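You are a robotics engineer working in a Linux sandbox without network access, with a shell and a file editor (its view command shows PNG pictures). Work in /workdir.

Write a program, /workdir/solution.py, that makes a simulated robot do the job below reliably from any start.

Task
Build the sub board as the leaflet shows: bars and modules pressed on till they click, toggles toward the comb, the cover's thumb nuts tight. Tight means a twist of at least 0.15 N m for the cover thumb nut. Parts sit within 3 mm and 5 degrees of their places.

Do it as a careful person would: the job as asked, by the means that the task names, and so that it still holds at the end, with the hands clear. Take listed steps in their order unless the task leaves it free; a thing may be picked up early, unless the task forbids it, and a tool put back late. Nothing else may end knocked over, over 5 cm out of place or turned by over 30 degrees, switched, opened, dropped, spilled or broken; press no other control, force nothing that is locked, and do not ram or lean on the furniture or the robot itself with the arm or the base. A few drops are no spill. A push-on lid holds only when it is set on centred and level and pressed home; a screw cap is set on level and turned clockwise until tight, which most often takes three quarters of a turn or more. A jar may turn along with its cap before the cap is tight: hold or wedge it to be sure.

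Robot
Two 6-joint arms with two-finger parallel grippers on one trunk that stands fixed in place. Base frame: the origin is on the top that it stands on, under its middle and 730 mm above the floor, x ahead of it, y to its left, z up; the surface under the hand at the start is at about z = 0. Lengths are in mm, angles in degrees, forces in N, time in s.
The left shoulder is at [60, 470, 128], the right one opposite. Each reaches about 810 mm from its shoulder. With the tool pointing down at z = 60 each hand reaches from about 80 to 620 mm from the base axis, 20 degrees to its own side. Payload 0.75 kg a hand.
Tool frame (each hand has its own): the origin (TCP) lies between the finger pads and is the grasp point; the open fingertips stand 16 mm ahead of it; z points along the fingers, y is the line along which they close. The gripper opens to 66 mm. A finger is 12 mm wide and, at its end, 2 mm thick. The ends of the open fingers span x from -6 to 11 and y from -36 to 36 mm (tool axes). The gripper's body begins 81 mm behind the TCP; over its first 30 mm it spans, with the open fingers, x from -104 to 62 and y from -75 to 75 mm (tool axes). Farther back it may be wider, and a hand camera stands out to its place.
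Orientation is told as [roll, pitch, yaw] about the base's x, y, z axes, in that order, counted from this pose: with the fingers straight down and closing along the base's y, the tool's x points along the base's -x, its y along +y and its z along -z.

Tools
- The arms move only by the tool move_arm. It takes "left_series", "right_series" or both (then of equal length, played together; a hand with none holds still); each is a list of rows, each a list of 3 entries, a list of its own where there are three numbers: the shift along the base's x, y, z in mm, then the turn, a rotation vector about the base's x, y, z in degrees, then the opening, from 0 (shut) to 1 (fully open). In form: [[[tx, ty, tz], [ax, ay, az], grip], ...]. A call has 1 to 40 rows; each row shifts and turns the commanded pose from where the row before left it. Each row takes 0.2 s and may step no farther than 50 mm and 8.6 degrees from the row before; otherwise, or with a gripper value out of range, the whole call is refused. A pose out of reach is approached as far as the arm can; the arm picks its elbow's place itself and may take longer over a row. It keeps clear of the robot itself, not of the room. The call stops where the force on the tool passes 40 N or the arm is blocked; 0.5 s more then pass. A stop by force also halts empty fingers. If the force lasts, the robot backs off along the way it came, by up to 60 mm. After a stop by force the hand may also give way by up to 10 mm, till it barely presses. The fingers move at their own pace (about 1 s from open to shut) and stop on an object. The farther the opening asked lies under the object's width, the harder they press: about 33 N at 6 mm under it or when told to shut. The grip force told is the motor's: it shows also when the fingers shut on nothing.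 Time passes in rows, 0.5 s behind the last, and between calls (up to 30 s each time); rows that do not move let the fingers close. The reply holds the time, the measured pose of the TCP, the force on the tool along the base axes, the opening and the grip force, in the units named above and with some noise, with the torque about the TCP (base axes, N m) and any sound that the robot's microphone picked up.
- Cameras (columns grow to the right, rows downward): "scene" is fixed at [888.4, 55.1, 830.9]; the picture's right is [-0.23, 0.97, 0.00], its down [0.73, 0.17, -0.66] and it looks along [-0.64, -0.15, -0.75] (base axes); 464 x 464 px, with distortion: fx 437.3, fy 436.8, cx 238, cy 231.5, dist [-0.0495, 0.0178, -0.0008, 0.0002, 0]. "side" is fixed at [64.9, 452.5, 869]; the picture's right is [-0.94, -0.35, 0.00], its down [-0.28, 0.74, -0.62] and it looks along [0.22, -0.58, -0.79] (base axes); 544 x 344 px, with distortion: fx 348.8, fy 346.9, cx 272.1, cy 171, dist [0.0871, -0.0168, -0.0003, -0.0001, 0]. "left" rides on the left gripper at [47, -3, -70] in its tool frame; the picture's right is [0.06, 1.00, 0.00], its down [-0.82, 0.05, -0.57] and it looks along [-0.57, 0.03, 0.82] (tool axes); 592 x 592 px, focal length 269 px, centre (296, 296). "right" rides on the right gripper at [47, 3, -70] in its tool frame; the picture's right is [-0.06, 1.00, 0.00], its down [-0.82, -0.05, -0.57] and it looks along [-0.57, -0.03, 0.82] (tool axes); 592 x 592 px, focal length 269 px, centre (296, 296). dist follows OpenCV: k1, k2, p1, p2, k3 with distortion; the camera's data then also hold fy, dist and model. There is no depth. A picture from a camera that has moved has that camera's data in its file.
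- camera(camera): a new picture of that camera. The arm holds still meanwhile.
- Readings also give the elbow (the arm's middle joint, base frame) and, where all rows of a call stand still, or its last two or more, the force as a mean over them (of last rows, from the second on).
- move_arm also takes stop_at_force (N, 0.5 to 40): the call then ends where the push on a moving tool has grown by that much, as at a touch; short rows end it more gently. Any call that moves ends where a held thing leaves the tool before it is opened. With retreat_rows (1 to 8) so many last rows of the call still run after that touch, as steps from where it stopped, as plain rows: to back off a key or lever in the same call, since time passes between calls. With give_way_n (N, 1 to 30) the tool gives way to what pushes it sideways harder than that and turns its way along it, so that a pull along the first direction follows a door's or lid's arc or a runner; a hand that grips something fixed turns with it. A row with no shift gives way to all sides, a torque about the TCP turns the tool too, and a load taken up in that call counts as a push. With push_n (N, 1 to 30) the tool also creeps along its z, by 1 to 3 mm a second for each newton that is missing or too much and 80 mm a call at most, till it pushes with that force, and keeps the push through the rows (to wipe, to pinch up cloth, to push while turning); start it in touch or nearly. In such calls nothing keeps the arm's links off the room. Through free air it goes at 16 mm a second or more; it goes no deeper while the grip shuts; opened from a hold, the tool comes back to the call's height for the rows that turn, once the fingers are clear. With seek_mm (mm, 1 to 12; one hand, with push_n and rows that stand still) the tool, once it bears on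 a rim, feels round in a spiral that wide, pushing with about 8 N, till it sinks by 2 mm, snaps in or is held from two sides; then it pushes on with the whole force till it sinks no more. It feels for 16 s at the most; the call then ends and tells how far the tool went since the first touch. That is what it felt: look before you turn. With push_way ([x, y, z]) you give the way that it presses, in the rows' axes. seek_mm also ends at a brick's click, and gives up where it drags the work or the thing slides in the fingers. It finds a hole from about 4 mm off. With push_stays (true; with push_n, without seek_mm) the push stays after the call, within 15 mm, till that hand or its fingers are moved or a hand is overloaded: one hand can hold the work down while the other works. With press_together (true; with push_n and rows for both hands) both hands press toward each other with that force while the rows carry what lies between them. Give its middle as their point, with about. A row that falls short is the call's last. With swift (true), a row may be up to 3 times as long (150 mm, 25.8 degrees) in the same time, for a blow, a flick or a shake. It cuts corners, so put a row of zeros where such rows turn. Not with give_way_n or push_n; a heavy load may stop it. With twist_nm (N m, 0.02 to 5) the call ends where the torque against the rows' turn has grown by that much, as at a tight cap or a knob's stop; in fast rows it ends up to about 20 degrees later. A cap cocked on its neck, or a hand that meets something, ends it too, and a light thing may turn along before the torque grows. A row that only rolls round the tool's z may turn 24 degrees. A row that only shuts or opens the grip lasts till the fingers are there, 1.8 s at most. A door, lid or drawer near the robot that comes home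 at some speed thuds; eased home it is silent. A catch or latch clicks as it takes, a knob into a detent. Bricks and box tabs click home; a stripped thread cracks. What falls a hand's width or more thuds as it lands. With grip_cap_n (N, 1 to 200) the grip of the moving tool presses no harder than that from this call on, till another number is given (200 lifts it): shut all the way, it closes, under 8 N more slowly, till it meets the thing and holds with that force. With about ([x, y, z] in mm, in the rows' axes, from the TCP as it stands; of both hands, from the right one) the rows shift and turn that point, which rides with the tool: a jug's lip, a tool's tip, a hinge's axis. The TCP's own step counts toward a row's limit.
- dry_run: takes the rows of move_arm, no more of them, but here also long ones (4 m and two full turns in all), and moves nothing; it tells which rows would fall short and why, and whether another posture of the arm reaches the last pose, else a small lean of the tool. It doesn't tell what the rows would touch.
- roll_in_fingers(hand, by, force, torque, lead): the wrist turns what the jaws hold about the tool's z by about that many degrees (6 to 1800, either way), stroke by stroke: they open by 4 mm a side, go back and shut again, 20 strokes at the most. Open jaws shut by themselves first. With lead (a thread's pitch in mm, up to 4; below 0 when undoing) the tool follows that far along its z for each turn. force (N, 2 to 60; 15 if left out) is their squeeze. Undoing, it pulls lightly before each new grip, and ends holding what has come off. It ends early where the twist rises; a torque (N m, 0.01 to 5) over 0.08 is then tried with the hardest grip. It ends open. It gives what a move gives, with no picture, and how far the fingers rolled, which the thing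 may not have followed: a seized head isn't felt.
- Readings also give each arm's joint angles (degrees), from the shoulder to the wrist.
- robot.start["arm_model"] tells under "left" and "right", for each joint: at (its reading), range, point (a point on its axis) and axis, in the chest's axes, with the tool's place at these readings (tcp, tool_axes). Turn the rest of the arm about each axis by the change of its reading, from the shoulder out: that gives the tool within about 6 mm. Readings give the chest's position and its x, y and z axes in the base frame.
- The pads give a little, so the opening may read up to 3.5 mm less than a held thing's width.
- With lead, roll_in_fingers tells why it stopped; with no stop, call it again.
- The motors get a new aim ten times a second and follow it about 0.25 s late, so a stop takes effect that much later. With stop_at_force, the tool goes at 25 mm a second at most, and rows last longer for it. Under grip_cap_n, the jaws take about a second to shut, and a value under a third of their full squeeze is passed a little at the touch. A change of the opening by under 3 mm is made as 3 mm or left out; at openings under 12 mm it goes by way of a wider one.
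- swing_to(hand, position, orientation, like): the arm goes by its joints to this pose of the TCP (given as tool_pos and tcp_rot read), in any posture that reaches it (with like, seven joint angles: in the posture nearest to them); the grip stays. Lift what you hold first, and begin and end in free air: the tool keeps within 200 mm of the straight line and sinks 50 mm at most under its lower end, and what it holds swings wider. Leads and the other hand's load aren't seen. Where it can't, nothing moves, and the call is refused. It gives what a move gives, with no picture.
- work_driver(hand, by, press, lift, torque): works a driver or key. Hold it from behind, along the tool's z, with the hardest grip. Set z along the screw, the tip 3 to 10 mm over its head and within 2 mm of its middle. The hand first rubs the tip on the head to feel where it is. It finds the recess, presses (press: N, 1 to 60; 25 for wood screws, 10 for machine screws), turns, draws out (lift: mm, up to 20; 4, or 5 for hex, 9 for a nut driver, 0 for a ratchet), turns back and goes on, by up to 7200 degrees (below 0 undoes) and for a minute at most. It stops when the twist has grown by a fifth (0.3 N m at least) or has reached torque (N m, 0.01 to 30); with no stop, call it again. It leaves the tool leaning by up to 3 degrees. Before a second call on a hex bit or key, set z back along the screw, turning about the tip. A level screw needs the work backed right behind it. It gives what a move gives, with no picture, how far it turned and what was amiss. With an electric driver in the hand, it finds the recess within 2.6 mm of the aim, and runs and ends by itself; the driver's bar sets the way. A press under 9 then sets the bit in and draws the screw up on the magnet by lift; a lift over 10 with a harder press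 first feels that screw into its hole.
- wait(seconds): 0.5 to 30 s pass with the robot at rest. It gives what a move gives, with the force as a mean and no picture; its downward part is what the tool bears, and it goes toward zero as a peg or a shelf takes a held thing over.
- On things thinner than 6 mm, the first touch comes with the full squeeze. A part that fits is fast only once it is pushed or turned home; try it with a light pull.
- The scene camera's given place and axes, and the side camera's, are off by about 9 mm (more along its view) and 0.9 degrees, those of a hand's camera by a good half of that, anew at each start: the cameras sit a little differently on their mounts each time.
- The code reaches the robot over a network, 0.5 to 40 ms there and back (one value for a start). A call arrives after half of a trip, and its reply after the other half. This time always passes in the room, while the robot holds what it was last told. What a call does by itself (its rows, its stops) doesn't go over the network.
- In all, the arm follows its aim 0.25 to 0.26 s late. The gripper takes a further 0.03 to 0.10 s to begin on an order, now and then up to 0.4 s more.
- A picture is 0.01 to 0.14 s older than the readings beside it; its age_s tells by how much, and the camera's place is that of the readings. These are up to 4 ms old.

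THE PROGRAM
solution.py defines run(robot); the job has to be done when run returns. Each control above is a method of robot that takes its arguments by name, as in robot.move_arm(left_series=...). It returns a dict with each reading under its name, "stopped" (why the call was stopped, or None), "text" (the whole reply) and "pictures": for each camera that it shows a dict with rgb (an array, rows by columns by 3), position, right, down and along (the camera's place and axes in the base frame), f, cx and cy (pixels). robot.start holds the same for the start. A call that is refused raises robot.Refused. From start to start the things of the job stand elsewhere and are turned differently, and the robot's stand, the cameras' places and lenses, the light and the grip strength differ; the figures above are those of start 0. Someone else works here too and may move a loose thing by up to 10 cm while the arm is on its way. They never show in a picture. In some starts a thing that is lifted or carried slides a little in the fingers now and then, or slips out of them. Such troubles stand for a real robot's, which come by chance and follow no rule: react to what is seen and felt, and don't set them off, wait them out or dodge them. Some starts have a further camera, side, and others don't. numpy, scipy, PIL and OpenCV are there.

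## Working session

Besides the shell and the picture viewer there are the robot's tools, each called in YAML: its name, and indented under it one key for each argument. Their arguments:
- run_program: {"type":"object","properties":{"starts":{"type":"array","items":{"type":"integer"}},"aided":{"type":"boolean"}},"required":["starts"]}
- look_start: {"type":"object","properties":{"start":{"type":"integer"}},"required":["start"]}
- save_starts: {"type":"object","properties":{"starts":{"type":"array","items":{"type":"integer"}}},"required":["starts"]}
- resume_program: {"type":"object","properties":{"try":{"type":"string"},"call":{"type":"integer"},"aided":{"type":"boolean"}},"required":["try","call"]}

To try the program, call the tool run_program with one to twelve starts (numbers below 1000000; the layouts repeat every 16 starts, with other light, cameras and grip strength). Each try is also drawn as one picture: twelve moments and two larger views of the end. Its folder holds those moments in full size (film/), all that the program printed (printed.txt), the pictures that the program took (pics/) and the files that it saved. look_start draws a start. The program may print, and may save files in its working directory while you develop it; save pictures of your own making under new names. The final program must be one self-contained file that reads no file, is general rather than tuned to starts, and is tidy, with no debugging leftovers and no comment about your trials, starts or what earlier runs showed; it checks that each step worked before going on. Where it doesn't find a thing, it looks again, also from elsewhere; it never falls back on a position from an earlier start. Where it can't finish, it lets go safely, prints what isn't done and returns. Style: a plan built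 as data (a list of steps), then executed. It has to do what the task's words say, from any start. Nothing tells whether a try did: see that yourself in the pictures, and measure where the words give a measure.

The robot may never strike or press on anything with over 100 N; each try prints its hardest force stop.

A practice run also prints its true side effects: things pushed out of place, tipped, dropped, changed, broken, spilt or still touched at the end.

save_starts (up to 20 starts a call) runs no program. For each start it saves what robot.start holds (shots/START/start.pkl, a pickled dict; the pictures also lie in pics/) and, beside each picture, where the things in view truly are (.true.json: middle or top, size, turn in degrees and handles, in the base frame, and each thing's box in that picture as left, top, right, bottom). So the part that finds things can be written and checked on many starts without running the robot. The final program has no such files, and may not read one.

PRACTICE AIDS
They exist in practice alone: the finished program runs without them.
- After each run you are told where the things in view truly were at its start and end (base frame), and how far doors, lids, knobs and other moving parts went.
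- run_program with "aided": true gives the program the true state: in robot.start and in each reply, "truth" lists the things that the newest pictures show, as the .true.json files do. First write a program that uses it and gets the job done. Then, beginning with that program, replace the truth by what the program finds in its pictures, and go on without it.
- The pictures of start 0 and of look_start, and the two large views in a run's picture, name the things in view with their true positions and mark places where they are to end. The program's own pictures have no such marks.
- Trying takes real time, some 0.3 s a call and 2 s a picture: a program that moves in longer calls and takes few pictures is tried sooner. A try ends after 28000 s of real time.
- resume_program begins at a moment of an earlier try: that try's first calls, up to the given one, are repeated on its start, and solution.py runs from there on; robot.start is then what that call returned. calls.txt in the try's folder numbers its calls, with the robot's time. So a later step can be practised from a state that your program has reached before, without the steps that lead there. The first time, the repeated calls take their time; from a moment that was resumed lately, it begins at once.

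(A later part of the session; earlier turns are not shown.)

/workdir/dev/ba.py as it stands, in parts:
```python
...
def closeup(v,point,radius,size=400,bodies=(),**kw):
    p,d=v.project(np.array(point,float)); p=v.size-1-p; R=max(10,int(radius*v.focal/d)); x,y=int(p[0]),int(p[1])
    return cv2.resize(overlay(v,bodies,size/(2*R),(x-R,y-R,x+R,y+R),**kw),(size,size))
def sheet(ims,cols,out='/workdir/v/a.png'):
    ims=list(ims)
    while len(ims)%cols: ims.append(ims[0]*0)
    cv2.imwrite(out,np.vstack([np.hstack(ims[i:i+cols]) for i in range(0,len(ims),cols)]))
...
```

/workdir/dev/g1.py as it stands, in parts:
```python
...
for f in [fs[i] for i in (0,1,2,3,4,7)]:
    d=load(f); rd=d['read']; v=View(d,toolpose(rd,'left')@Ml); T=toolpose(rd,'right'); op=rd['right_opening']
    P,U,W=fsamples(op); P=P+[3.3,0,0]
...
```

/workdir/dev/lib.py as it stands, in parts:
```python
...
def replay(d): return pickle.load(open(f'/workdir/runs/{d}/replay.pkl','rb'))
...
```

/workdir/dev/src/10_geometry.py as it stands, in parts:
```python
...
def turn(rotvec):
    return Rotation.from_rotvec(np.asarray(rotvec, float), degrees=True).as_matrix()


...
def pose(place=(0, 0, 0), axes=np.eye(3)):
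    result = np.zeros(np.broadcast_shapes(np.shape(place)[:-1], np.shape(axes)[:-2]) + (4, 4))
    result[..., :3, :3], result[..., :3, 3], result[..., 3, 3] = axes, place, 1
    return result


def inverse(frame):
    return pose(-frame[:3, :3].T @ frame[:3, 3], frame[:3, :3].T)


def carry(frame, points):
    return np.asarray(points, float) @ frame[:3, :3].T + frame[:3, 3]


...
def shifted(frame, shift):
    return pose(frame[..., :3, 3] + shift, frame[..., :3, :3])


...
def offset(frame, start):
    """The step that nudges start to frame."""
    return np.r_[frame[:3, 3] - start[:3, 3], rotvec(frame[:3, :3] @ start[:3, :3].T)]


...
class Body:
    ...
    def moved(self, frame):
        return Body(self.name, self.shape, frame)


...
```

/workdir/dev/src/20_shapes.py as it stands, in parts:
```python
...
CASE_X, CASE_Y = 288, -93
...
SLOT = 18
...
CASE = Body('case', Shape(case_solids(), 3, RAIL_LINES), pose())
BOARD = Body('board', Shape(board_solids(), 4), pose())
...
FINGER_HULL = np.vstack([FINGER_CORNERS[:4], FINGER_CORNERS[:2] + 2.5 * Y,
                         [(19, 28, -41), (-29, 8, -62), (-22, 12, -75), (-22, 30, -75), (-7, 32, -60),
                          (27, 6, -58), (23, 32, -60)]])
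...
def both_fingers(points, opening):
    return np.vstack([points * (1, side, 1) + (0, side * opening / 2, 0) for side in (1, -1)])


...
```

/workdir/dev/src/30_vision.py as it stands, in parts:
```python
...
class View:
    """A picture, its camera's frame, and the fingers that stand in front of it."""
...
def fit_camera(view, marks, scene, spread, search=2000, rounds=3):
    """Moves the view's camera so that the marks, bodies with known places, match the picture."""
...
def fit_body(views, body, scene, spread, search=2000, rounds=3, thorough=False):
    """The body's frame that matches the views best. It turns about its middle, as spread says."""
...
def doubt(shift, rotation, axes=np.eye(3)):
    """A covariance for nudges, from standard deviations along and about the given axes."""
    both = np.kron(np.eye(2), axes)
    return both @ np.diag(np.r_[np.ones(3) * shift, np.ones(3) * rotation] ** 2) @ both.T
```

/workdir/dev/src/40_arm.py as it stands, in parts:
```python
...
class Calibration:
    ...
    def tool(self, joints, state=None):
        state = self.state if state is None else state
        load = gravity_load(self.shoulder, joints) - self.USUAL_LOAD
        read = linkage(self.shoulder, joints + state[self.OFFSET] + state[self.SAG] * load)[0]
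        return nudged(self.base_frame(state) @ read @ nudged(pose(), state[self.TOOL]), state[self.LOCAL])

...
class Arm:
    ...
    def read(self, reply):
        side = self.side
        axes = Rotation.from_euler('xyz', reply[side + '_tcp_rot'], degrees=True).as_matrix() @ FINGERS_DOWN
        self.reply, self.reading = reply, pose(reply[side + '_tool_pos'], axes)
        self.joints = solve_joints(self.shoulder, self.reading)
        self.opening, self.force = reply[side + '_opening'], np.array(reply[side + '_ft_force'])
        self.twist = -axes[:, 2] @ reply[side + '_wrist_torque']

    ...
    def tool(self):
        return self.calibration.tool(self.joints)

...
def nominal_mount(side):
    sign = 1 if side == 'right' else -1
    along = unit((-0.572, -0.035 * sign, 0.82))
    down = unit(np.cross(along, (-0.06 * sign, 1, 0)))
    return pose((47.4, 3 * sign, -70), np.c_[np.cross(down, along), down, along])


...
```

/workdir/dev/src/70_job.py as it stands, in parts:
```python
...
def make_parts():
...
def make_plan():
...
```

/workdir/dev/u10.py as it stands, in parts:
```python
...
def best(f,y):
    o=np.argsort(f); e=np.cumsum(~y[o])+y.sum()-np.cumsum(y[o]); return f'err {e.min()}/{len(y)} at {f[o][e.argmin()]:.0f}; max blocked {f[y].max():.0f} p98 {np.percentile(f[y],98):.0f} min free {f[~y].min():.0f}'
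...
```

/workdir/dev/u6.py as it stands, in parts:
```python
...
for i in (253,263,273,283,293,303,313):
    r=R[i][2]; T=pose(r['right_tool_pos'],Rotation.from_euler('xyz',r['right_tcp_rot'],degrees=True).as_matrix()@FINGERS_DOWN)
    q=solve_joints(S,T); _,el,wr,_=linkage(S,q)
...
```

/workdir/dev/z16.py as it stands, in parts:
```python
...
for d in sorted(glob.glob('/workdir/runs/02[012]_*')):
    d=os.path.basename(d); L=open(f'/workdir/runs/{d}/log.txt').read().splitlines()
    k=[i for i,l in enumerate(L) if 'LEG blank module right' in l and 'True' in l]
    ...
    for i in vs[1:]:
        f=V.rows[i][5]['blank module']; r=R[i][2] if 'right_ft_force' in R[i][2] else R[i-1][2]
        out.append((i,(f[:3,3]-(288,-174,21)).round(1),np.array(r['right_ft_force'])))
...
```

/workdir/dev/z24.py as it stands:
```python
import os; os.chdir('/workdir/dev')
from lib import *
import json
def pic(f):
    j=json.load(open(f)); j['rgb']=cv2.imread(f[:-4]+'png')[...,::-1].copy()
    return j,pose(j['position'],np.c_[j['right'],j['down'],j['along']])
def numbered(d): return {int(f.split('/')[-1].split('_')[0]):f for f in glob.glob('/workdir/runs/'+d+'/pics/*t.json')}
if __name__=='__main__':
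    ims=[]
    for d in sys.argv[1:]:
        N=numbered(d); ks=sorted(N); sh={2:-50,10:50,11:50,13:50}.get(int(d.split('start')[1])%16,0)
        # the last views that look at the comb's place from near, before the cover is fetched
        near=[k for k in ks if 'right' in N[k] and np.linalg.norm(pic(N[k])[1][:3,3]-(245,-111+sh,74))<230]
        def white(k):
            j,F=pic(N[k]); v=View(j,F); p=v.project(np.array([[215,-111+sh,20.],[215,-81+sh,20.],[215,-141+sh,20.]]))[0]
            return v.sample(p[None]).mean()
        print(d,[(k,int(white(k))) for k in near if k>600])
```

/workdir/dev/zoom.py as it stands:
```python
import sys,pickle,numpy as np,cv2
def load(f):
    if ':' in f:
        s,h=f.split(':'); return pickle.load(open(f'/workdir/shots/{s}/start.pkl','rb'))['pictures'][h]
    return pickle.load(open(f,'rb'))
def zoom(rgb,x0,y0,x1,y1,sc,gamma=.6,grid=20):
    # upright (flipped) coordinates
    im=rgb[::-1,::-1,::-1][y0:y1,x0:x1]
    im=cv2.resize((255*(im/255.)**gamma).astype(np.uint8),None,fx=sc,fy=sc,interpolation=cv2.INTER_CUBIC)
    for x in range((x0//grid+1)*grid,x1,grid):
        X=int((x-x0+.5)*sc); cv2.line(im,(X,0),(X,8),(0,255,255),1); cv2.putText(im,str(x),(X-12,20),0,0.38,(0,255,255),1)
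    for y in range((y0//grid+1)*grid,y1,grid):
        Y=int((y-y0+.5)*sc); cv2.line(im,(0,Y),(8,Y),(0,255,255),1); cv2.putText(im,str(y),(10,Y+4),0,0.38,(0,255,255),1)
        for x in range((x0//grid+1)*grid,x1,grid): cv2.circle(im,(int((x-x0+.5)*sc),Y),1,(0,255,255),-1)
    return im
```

View /workdir/v/a.png

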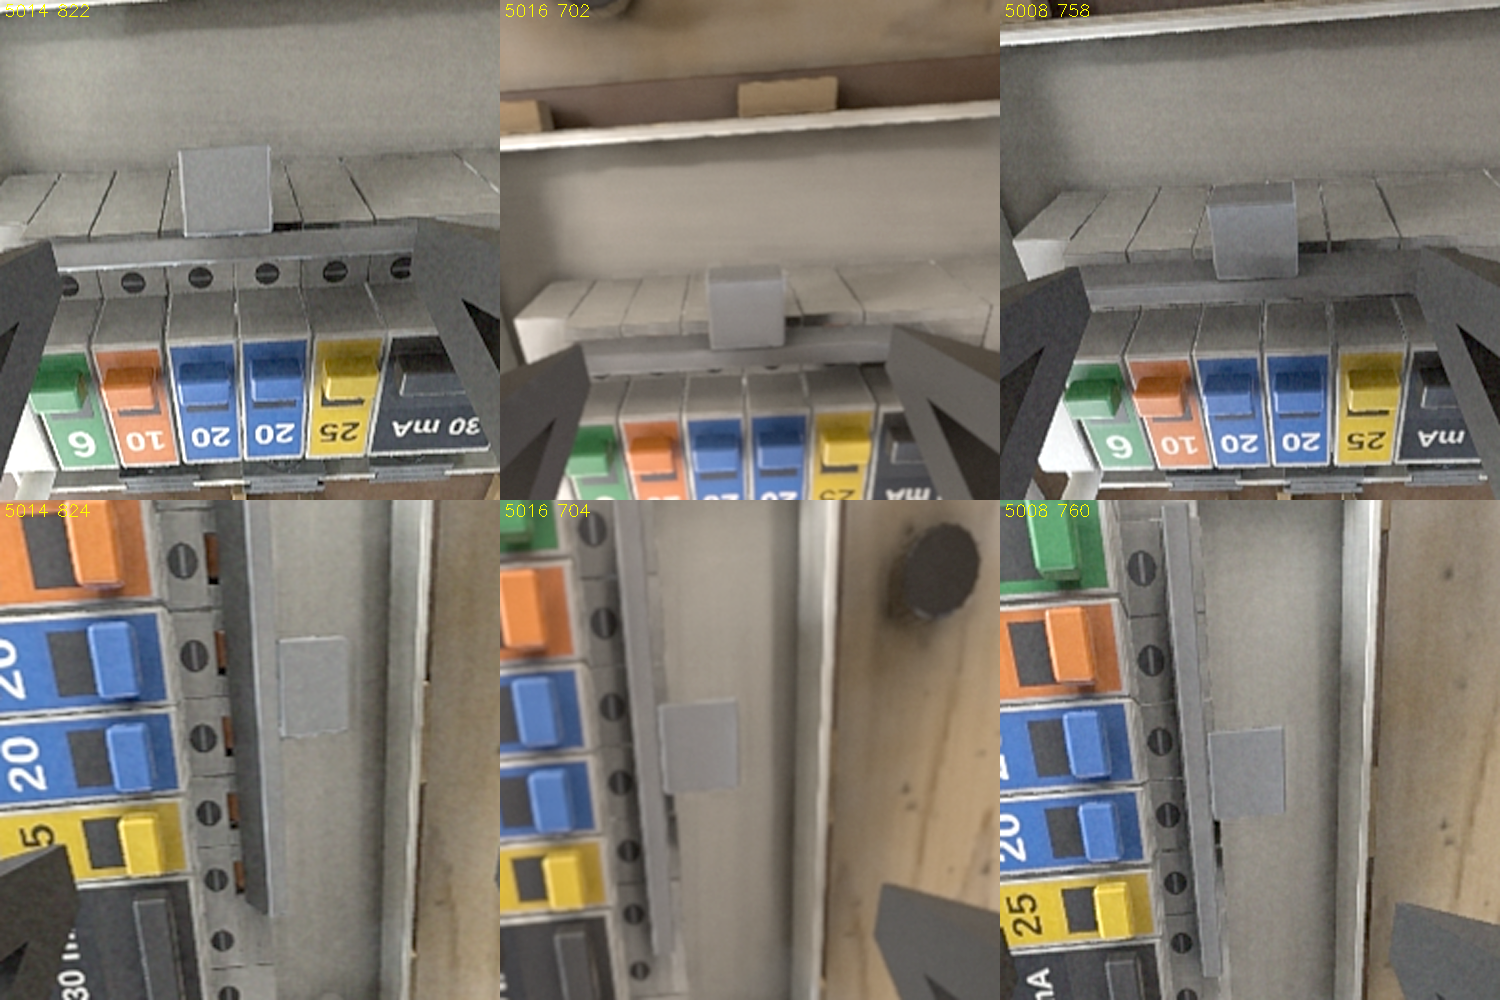

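```bash
cd /workdir/dev; cat > z26.py <<'E'
from z24 import *
def seated_scene(skip=()):
    parts=make_parts(); out=[]
    for st in make_plan()[:13]:
        p=[p for p in parts if st.name in p.name and p.frame is None][0]; p.frame=st.goal; out.append(p)
    return out,[p for p in parts if 'comb' in p.name][0]
def located(d,k,opening):
    N=numbered(d); j,F=pic(N[k]); sh={2:-50,10:50,11:50,13:50}.get(int(d.split('start')[1])%16,0); F=shifted(F,-sh*Y)
    fingers=np.split(carry(inverse(nominal_mount('right')),both_fingers(FINGER_HULL,opening)),2)
    v=View(j,F,[ConvexHull(f).equations for f in fingers]); ps,comb_=seated_scene()
    scene=[CASE,BOARD]+ps
    fit=fit_camera(v,scene,scene+[comb_.moved(GOAL)],doubt(8,2.5),12000,5); fit=fit_camera(v,scene,scene+[comb_.moved(GOAL)],doubt(1,0.4),600,3)
    v.fit=fit; v.name=str(k); return v
GOAL=pose((253.5,CASE_Y-SLOT,60.7))
if __name__=='__main__':
    ps,C=seated_scene(); scene=[CASE,BOARD]+ps; ims=[]
    for d,ks in (('028_start5014',(822,824)),('028_start5016',(702,704)),('028_start5008',(758,760))):
        vs=[located(d,k,66) for k in ks]; print(d,[round(v.fit.score,2) for v in vs]); best=None
        for a in (0,-5,-10,-15,-20,-25,-30):
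            piv=pose((0,0,9.5)); F=GOAL@piv@pose(axes=turn(a*Y))@inverse(piv)
            fr,fit=fit_body(vs,C.moved(F),scene,doubt(1,(1,1.5,1)),300,3,True)
            print(a,'%.2f'%fit.score,offset(fr@pose(C.shape.middle),GOAL@pose(C.shape.middle)))
            if best is None or fit.score>best[0]: best=(fit.score,fr)
        ims+=[closeup(v,np.array([245,-111,74.]),62,480,[C.moved(best[1])],scene=scene) for v in vs]
    sheet([ims[i] for i in (0,2,4,1,3,5)],3)
E
grep -n "def closeup" -A14 ba.py | head -40; python3 z26.py
```

```text
50:def closeup(v,point,radius,size=400,bodies=(),**kw):
51-    p,d=v.project(np.array(point,float)); p=v.size-1-p; R=max(10,int(radius*v.focal/d)); x,y=int(p[0]),int(p[1])
52-    return cv2.resize(overlay(v,bodies,size/(2*R),(x-R,y-R,x+R,y+R),**kw),(size,size))
53-def sheet(ims,cols,out='/workdir/v/a.png'):
54-    ims=list(ims)
55-    while len(ims)%cols: ims.append(ims[0]*0)
56-    cv2.imwrite(out,np.vstack([np.hstack(ims[i:i+cols]) for i in range(0,len(ims),cols)]))
57-class Par(dict):
58-    __getattr__=dict.__getitem__
59-def mkbodies(build,P): return [Body(n,Shape(s,sp,l),F) for n,s,l,sp,F in build(P)]
60-def placed(spec,base,own,pts):
61-    n,s,l,sp,F=spec; n0,s0,l0,sp0,F0=base; out=pts.copy(); k=own>=0
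62-    lo0=np.array([b.low for b in s0]); hi0=np.array([b.high for b in s0]); lo=np.array([b.low for b in s]); hi=np.array([b.high for b in s])
63-    t=(pts[k]-lo0[own[k]])/np.maximum((hi0-lo0)[own[k]],1e-9); out[k]=lo[own[k]]+t*(hi-lo)[own[k]]
64-    if (~k).any():
028_start5014 [np.float64(0.7), np.float64(0.71)]
0 0.30 [-1.83 -0.46  0.62 -0.27 -1.12 -0.37]
-5 0.31 [-0.82 -0.51  0.03 -0.02 -6.07 -0.36]
-10 0.32 [-0.21 -0.61 -0.46 -0.11 -9.59 -0.29]
-15 0.34 [  0.15  -0.2   -2.92   0.44 -13.44  -0.29]
-20 0.38 [ -1.34  -0.34  -4.8    0.07 -20.85   0.28]
-25 0.44 [ -1.93  -0.67  -2.76  -0.7  -25.87  -0.13]
-30 0.39 [ -0.99  -0.8   -4.05  -0.93 -30.2   -0.08]
028_start5016 [np.float64(0.65), np.float64(0.66)]
0 0.35 [ 0.15  1.7   0.06 -0.31 -0.22 -0.11]
-5 0.36 [ 0.45  1.69 -0.56 -0.32 -3.34 -0.09]
-10 0.27 [ 1.76  1.63 -1.43 -0.39 -8.89 -0.33]
-15 0.32 [  3.05   1.65  -2.08  -0.51 -14.15  -0.09]
-20 0.19 [  0.43   1.74  -4.45  -0.25 -20.13  -0.45]
-25 0.22 [  0.87   1.64  -3.84  -0.57 -24.48  -0.19]
-30 0.18 [ -0.53   1.69  -4.5   -0.31 -31.37  -0.02]
028_start5008 [np.float64(0.72), np.float64(0.72)]
0 0.43 [-0.73 -0.17  0.47 -0.29 -0.82 -0.07]
-5 0.41 [-0.14 -0.13 -0.36 -0.42 -4.05 -0.11]
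-10 0.36 [  0.18  -0.07  -1.51  -0.51 -10.16  -0.63]
-15 0.38 [  0.4   -0.14  -2.14  -0.2  -14.84  -0.72]
-20 0.37 [  0.73  -0.15  -2.97  -0.23 -19.4   -0.38]
-25 0.30 [  0.57  -0.19  -4.53  -0.71 -26.05  -0.04]
-30 0.33 [  0.9    0.    -4.7   -0.03 -29.51   0.19]
```

View /workdir/v/a.png

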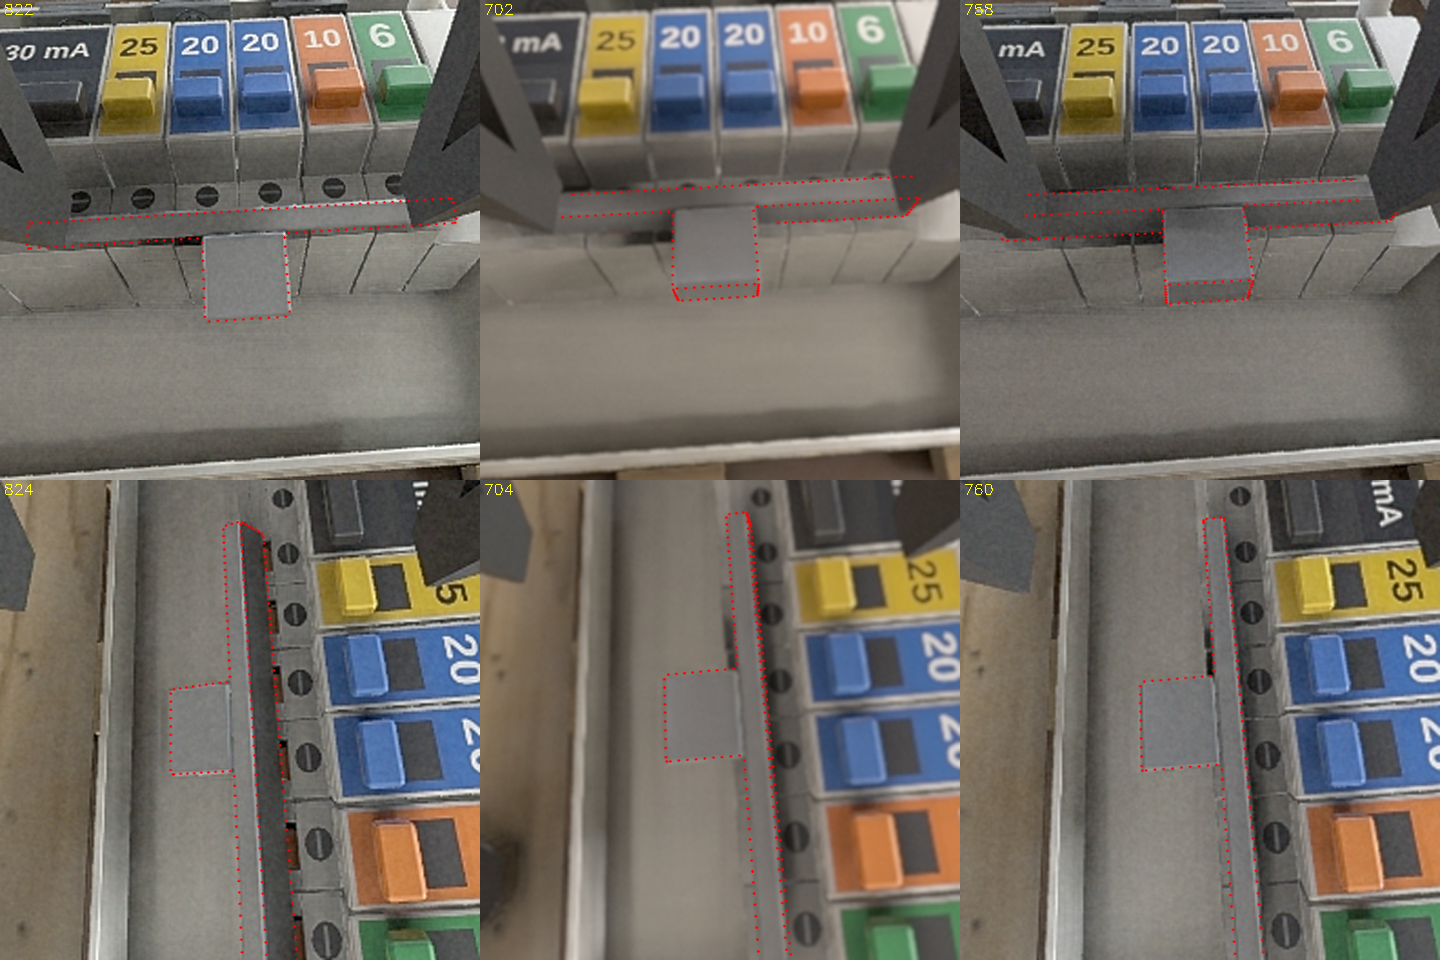

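```bash
cd /workdir/dev; awk '$1>=770 && $1<=800' ../runs/028_start5014/calls.txt | tr '\n' ';'; cat > z27.py <<'E'
from z26 import *
ps,C=seated_scene(); scene=[CASE,BOARD]+ps; ims=[]
for d,ks in (('028_start5014',(806,808,817)),('028_start5008',(743,745,752))):
    for k in ks:
        v=located(d,k,18.7); tool=v.frame@inverse(nominal_mount('right'))
        print(d,k,round(v.fit.score,2),'tool',tool[:3,3],'z axis',tool[:3,2],'x axis',tool[:3,0])
        N=numbered(d); ims.append(cv2.resize(np.clip((cv2.imread(N[k][:-4]+'png')[120:420,146:446]/255.)**0.7*290,0,255).astype(np.uint8),(500,500),interpolation=cv2.INTER_CUBIC))
sheet(ims,3)
E
python3 z27.py
```

```text
770 1248.4 s camera;771 1252.6 s move_arm;772 1252.6 s camera;773 1254.9 s move_arm;774 1255.8 s move_arm;775 1257.3 s move_arm;776 1258.2 s move_arm;777 1259.2 s move_arm;778 1259.9 s move_arm;779 1261.0 s move_arm;780 1262.7 s move_arm;781 1262.7 s camera;782 1268.1 s move_arm;783 1268.1 s camera;784 1270.9 s move_arm;785 1270.9 s camera;786 1273.2 s move_arm;787 1274.2 s move_arm;788 1275.1 s move_arm;789 1276.4 s move_arm;790 1277.4 s move_arm;791 1279.3 s move_arm;792 1280.6 s move_arm;793 1281.5 s move_arm;794 1282.5 s move_arm;795 1282.5 s camera;796 1284.4 s move_arm;797 1285.9 s move_arm;798 1287.7 s move_arm;799 1289.2 s move_arm;800 1289.2 s camera;028_start5014 806 0.55 tool [ 246.22 -108.79  151.67] z axis [ 0.01  0.   -1.  ] x axis [-1.   -0.01 -0.01]
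028_start5014 808 0.61 tool [ 245.92 -111.5   116.92] z axis [ 0.05 -0.   -1.  ] x axis [-1.   -0.01 -0.05]
028_start5014 817 0.56 tool [ 244.95 -114.97   95.39] z axis [ 0.06  0.01 -1.  ] x axis [-1.   -0.   -0.06]
028_start5008 743 0.61 tool [ 244.02 -106.59  147.03] z axis [ 0.01 -0.01 -1.  ] x axis [-1.    0.   -0.01]
028_start5008 745 0.65 tool [ 242.46 -106.97  113.85] z axis [ 0.06 -0.03 -1.  ] x axis [-1.    0.01 -0.06]
028_start5008 752 0.68 tool [ 242.16 -107.33   91.35] z axis [ 0.05 -0.03 -1.  ] x axis [-1.    0.01 -0.05]
```

View /workdir/v/a.png

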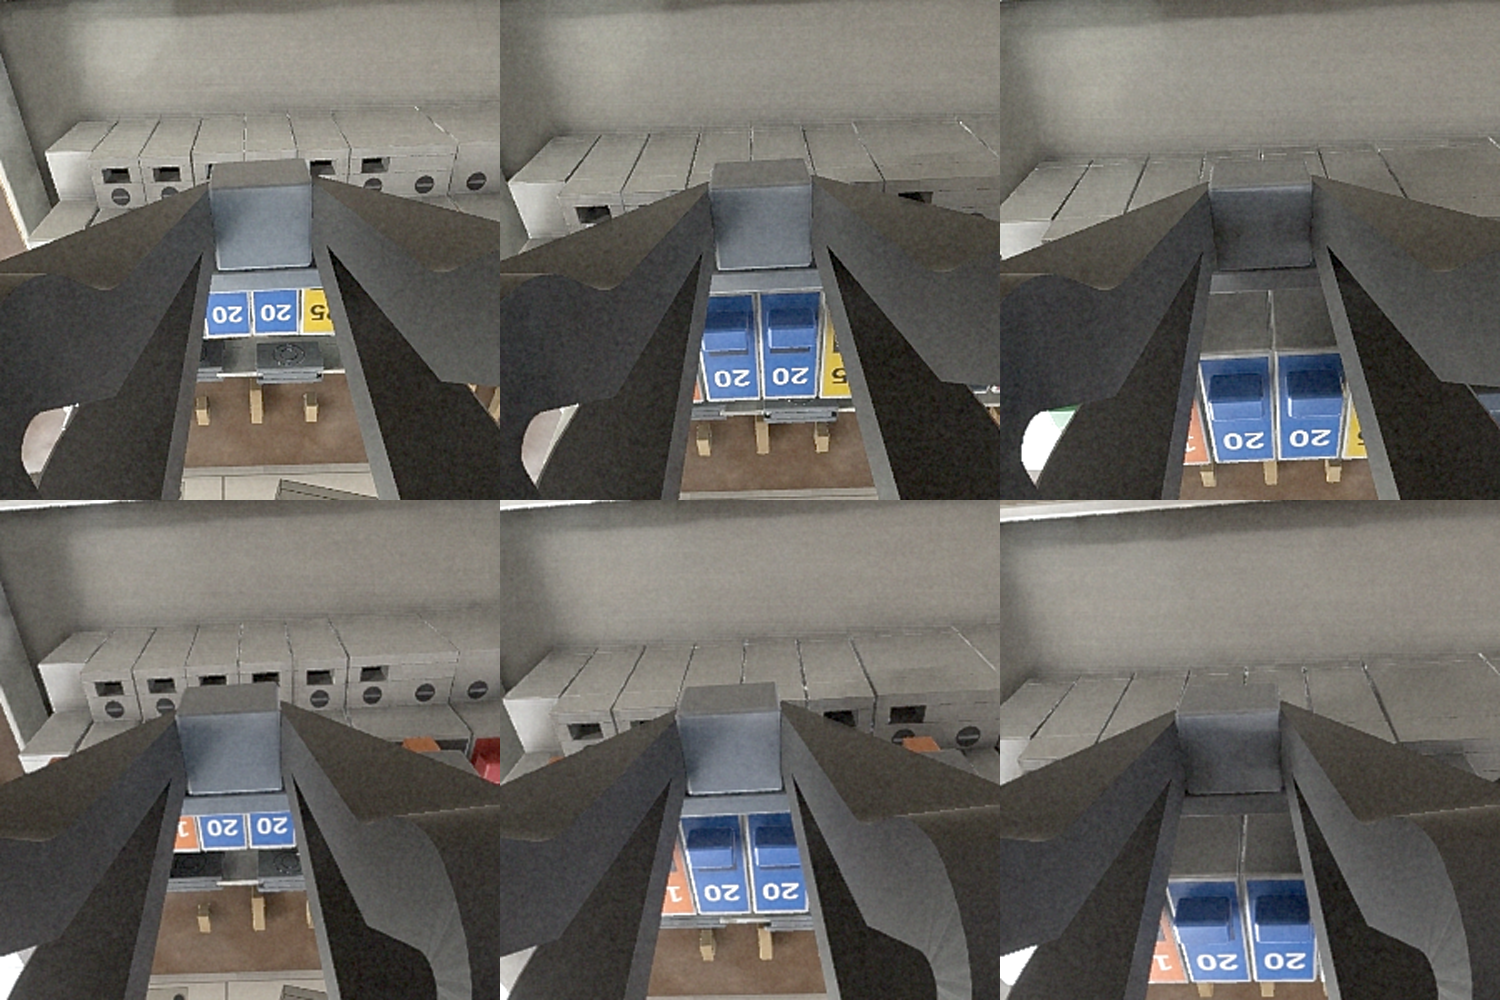

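```bash
cd /workdir/dev; cat > z28.py <<'E'
from lib import *
import subprocess
for d in sorted(os.path.basename(p) for p in glob.glob('/workdir/runs/02[56]_*')):
    log=open(f'/workdir/runs/{d}/log.txt').read().splitlines()
    i=[k for k,l in enumerate(log) if 'RESULT comb' in l][-1]; n=int(log[i-1].split(']')[0][1:]); R=replay(d); out=[]
    base=None
    for k in range(n-2,n+5):
        name,kw,r=R[k]
        if name!='move_arm': continue
        p=np.array(r['right_tool_pos']); base=p if base is None else base
        out.append('%s o%.0f f%s'%((p-base).round(1),r['right_opening'],np.array(r['right_ft_force']).round(0)[[0,2]]))
    print(d[-4:],' | '.join(out[:4]).replace('  ',' '))
    del R
E
python3 z28.py
```

```text
2002 [0. 0. 0.] o19 f[-3. 12.] | [ 0.  0.1 -0.1] o19 f[ 0. 16.] | [ 0.  0.1 -0.2] o19 f[1. 7.] | [-0.1 0.3 -0.1] o42 f[-1. 0.]
2005 [0. 0. 0.] o19 f[-1. 10.] | [ 0.  0. -0.1] o19 f[-2. 16.] | [ 0.  0. -0.1] o19 f[2. 6.] | [0.1 0.2 0.1] o42 f[ 2. -0.]
2006 [0. 0. 0.] o19 f[-3. 10.] | [-0.1 0.1 -0.1] o19 f[-3. 15.] | [ 0.1 0.3 -0.2] o19 f[ 1. 10.] | [-0.2 0.5 0. ] o42 f[-1. -0.]
2007 [0. 0. 0.] o19 f[-2. 10.] | [-0.2 0.1 -0.4] o19 f[-1. 14.] | [-0.2 0.1 -0.4] o19 f[1. 6.] | [-0.6 -0.3 -0.7] o42 f[1. 4.]
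2009 [0. 0. 0.] o19 f[-4. 10.] | [ 0.1 0.1 -0.1] o19 f[-1. 18.] | [ 0.2 0.2 -0.2] o19 f[-0. 8.] | [ 0.2 0. -0.3] o42 f[1. 4.]
2010 [0. 0. 0.] o19 f[ 1. 10.] | [ 0. -0.1 -0.1] o19 f[-1. 13.] | [ 0.  0. -0.1] o19 f[0. 4.] | [-1.6 0.2 -1.3] o42 f[2. 2.]
2011 [0. 0. 0.] o19 f[-0. 10.] | [ 0.1 0.2 -0.3] o19 f[ 1. 16.] | [ 0.1 0.3 -0.3] o19 f[2. 7.] | [ 0.3 0. -0.2] o42 f[-1. -0.]
2012 [0. 0. 0.] o19 f[-2. 7.] | [0. 0.1 0. ] o19 f[-2. 14.] | [-0.4 0.7 0.1] o19 f[ 2. 12.] | [-0.4 0.7 0.1] o42 f[ 0. -0.]
2013 [0. 0. 0.] o19 f[-4. 12.] | [ 0.  0.2 -0.3] o19 f[-3. 20.] | [ 0.2 0.3 -0.1] o19 f[-1. 5.] | [-0.2 0.2 -1.7] o42 f[0. 2.]
2015 [0. 0. 0.] o19 f[ 1. 10.] | [0. 0. 0.] o19 f[-1. 13.] | [ 0.  0. -0.1] o19 f[1. 8.] | [ 0.1 0.2 -0.8] o42 f[1. 4.]
3000 [0. 0. 0.] o19 f[0. 9.] | [ 0.2 0.8 -0.2] o19 f[-1. 16.] | [ 0.2 0.8 -0.4] o19 f[-1. 7.] | [ 1.7 -0.7 -0.8] o42 f[1. 4.]
3003 [0. 0. 0.] o19 f[-0. 12.] | [ 0.  0.1 -0.1] o19 f[ 0. 15.] | [ 0.  0.2 -0.1] o19 f[-2. 4.] | [0. 0. 0.] o42 f[-2. -2.]
3004 [0. 0. 0.] o19 f[-4. 9.] | [0.1 0.1 0. ] o19 f[-2. 14.] | [ 0.1 0.1 -0.1] o19 f[ 2. 11.] | [ 0.1 0.2 -0.1] o42 f[-0. 0.]
3006 [0. 0. 0.] o19 f[-2. 12.] | [ 0.  0.1 -0.1] o19 f[-1. 21.] | [-0.1 0.3 0. ] o19 f[1. 8.] | [ 0.  0. -0.5] o42 f[0. 2.]
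3007 [0. 0. 0.] o19 f[-1. 10.] | [0. 0. 0.] o19 f[ 0. 18.] | [0.1 0.1 0. ] o19 f[-2. 6.] | [ 0.7 -0.6 -2.4] o42 f[0. 3.]
3008 [0. 0. 0.] o19 f[-2. 11.] | [ 0.1 0. -0.1] o19 f[-3. 15.] | [ 0.1 0.2 -0.1] o19 f[ 2. 10.] | [-0.2 -0.2 -1.3] o42 f[2. 3.]
3009 [0. 0. 0.] o19 f[-2. 7.] | [ 0.1 -0.1 0. ] o19 f[ 1. 12.] | [0.2 0.4 0. ] o19 f[0. 6.] | [-0.5 0.9 -0.4] o42 f[-0. 3.]
3011 [0. 0. 0.] o19 f[-3. 8.] | [ 0.2 0.3 -0.2] o19 f[-3. 13.] | [ 0.3 0.4 -0.2] o19 f[ 2. 13.] | [ 0.1 -0.4 -1.4] o42 f[0. 3.]
3012 [0. 0. 0.] o19 f[-3. 10.] | [ 0.  0.1 -0.2] o19 f[-2. 14.] | [ 0.2 0.2 -0.1] o19 f[1. 9.] | [ 0.4 0.6 -0.6] o42 f[0. 4.]
3015 [0. 0. 0.] o19 f[-1. 10.] | [ 0.  0.2 -0.3] o19 f[-1. 16.] | [ 0.  0.4 -0.3] o19 f[-2. 6.] | [-0.1 0.5 -0.8] o42 f[0. 3.]
```

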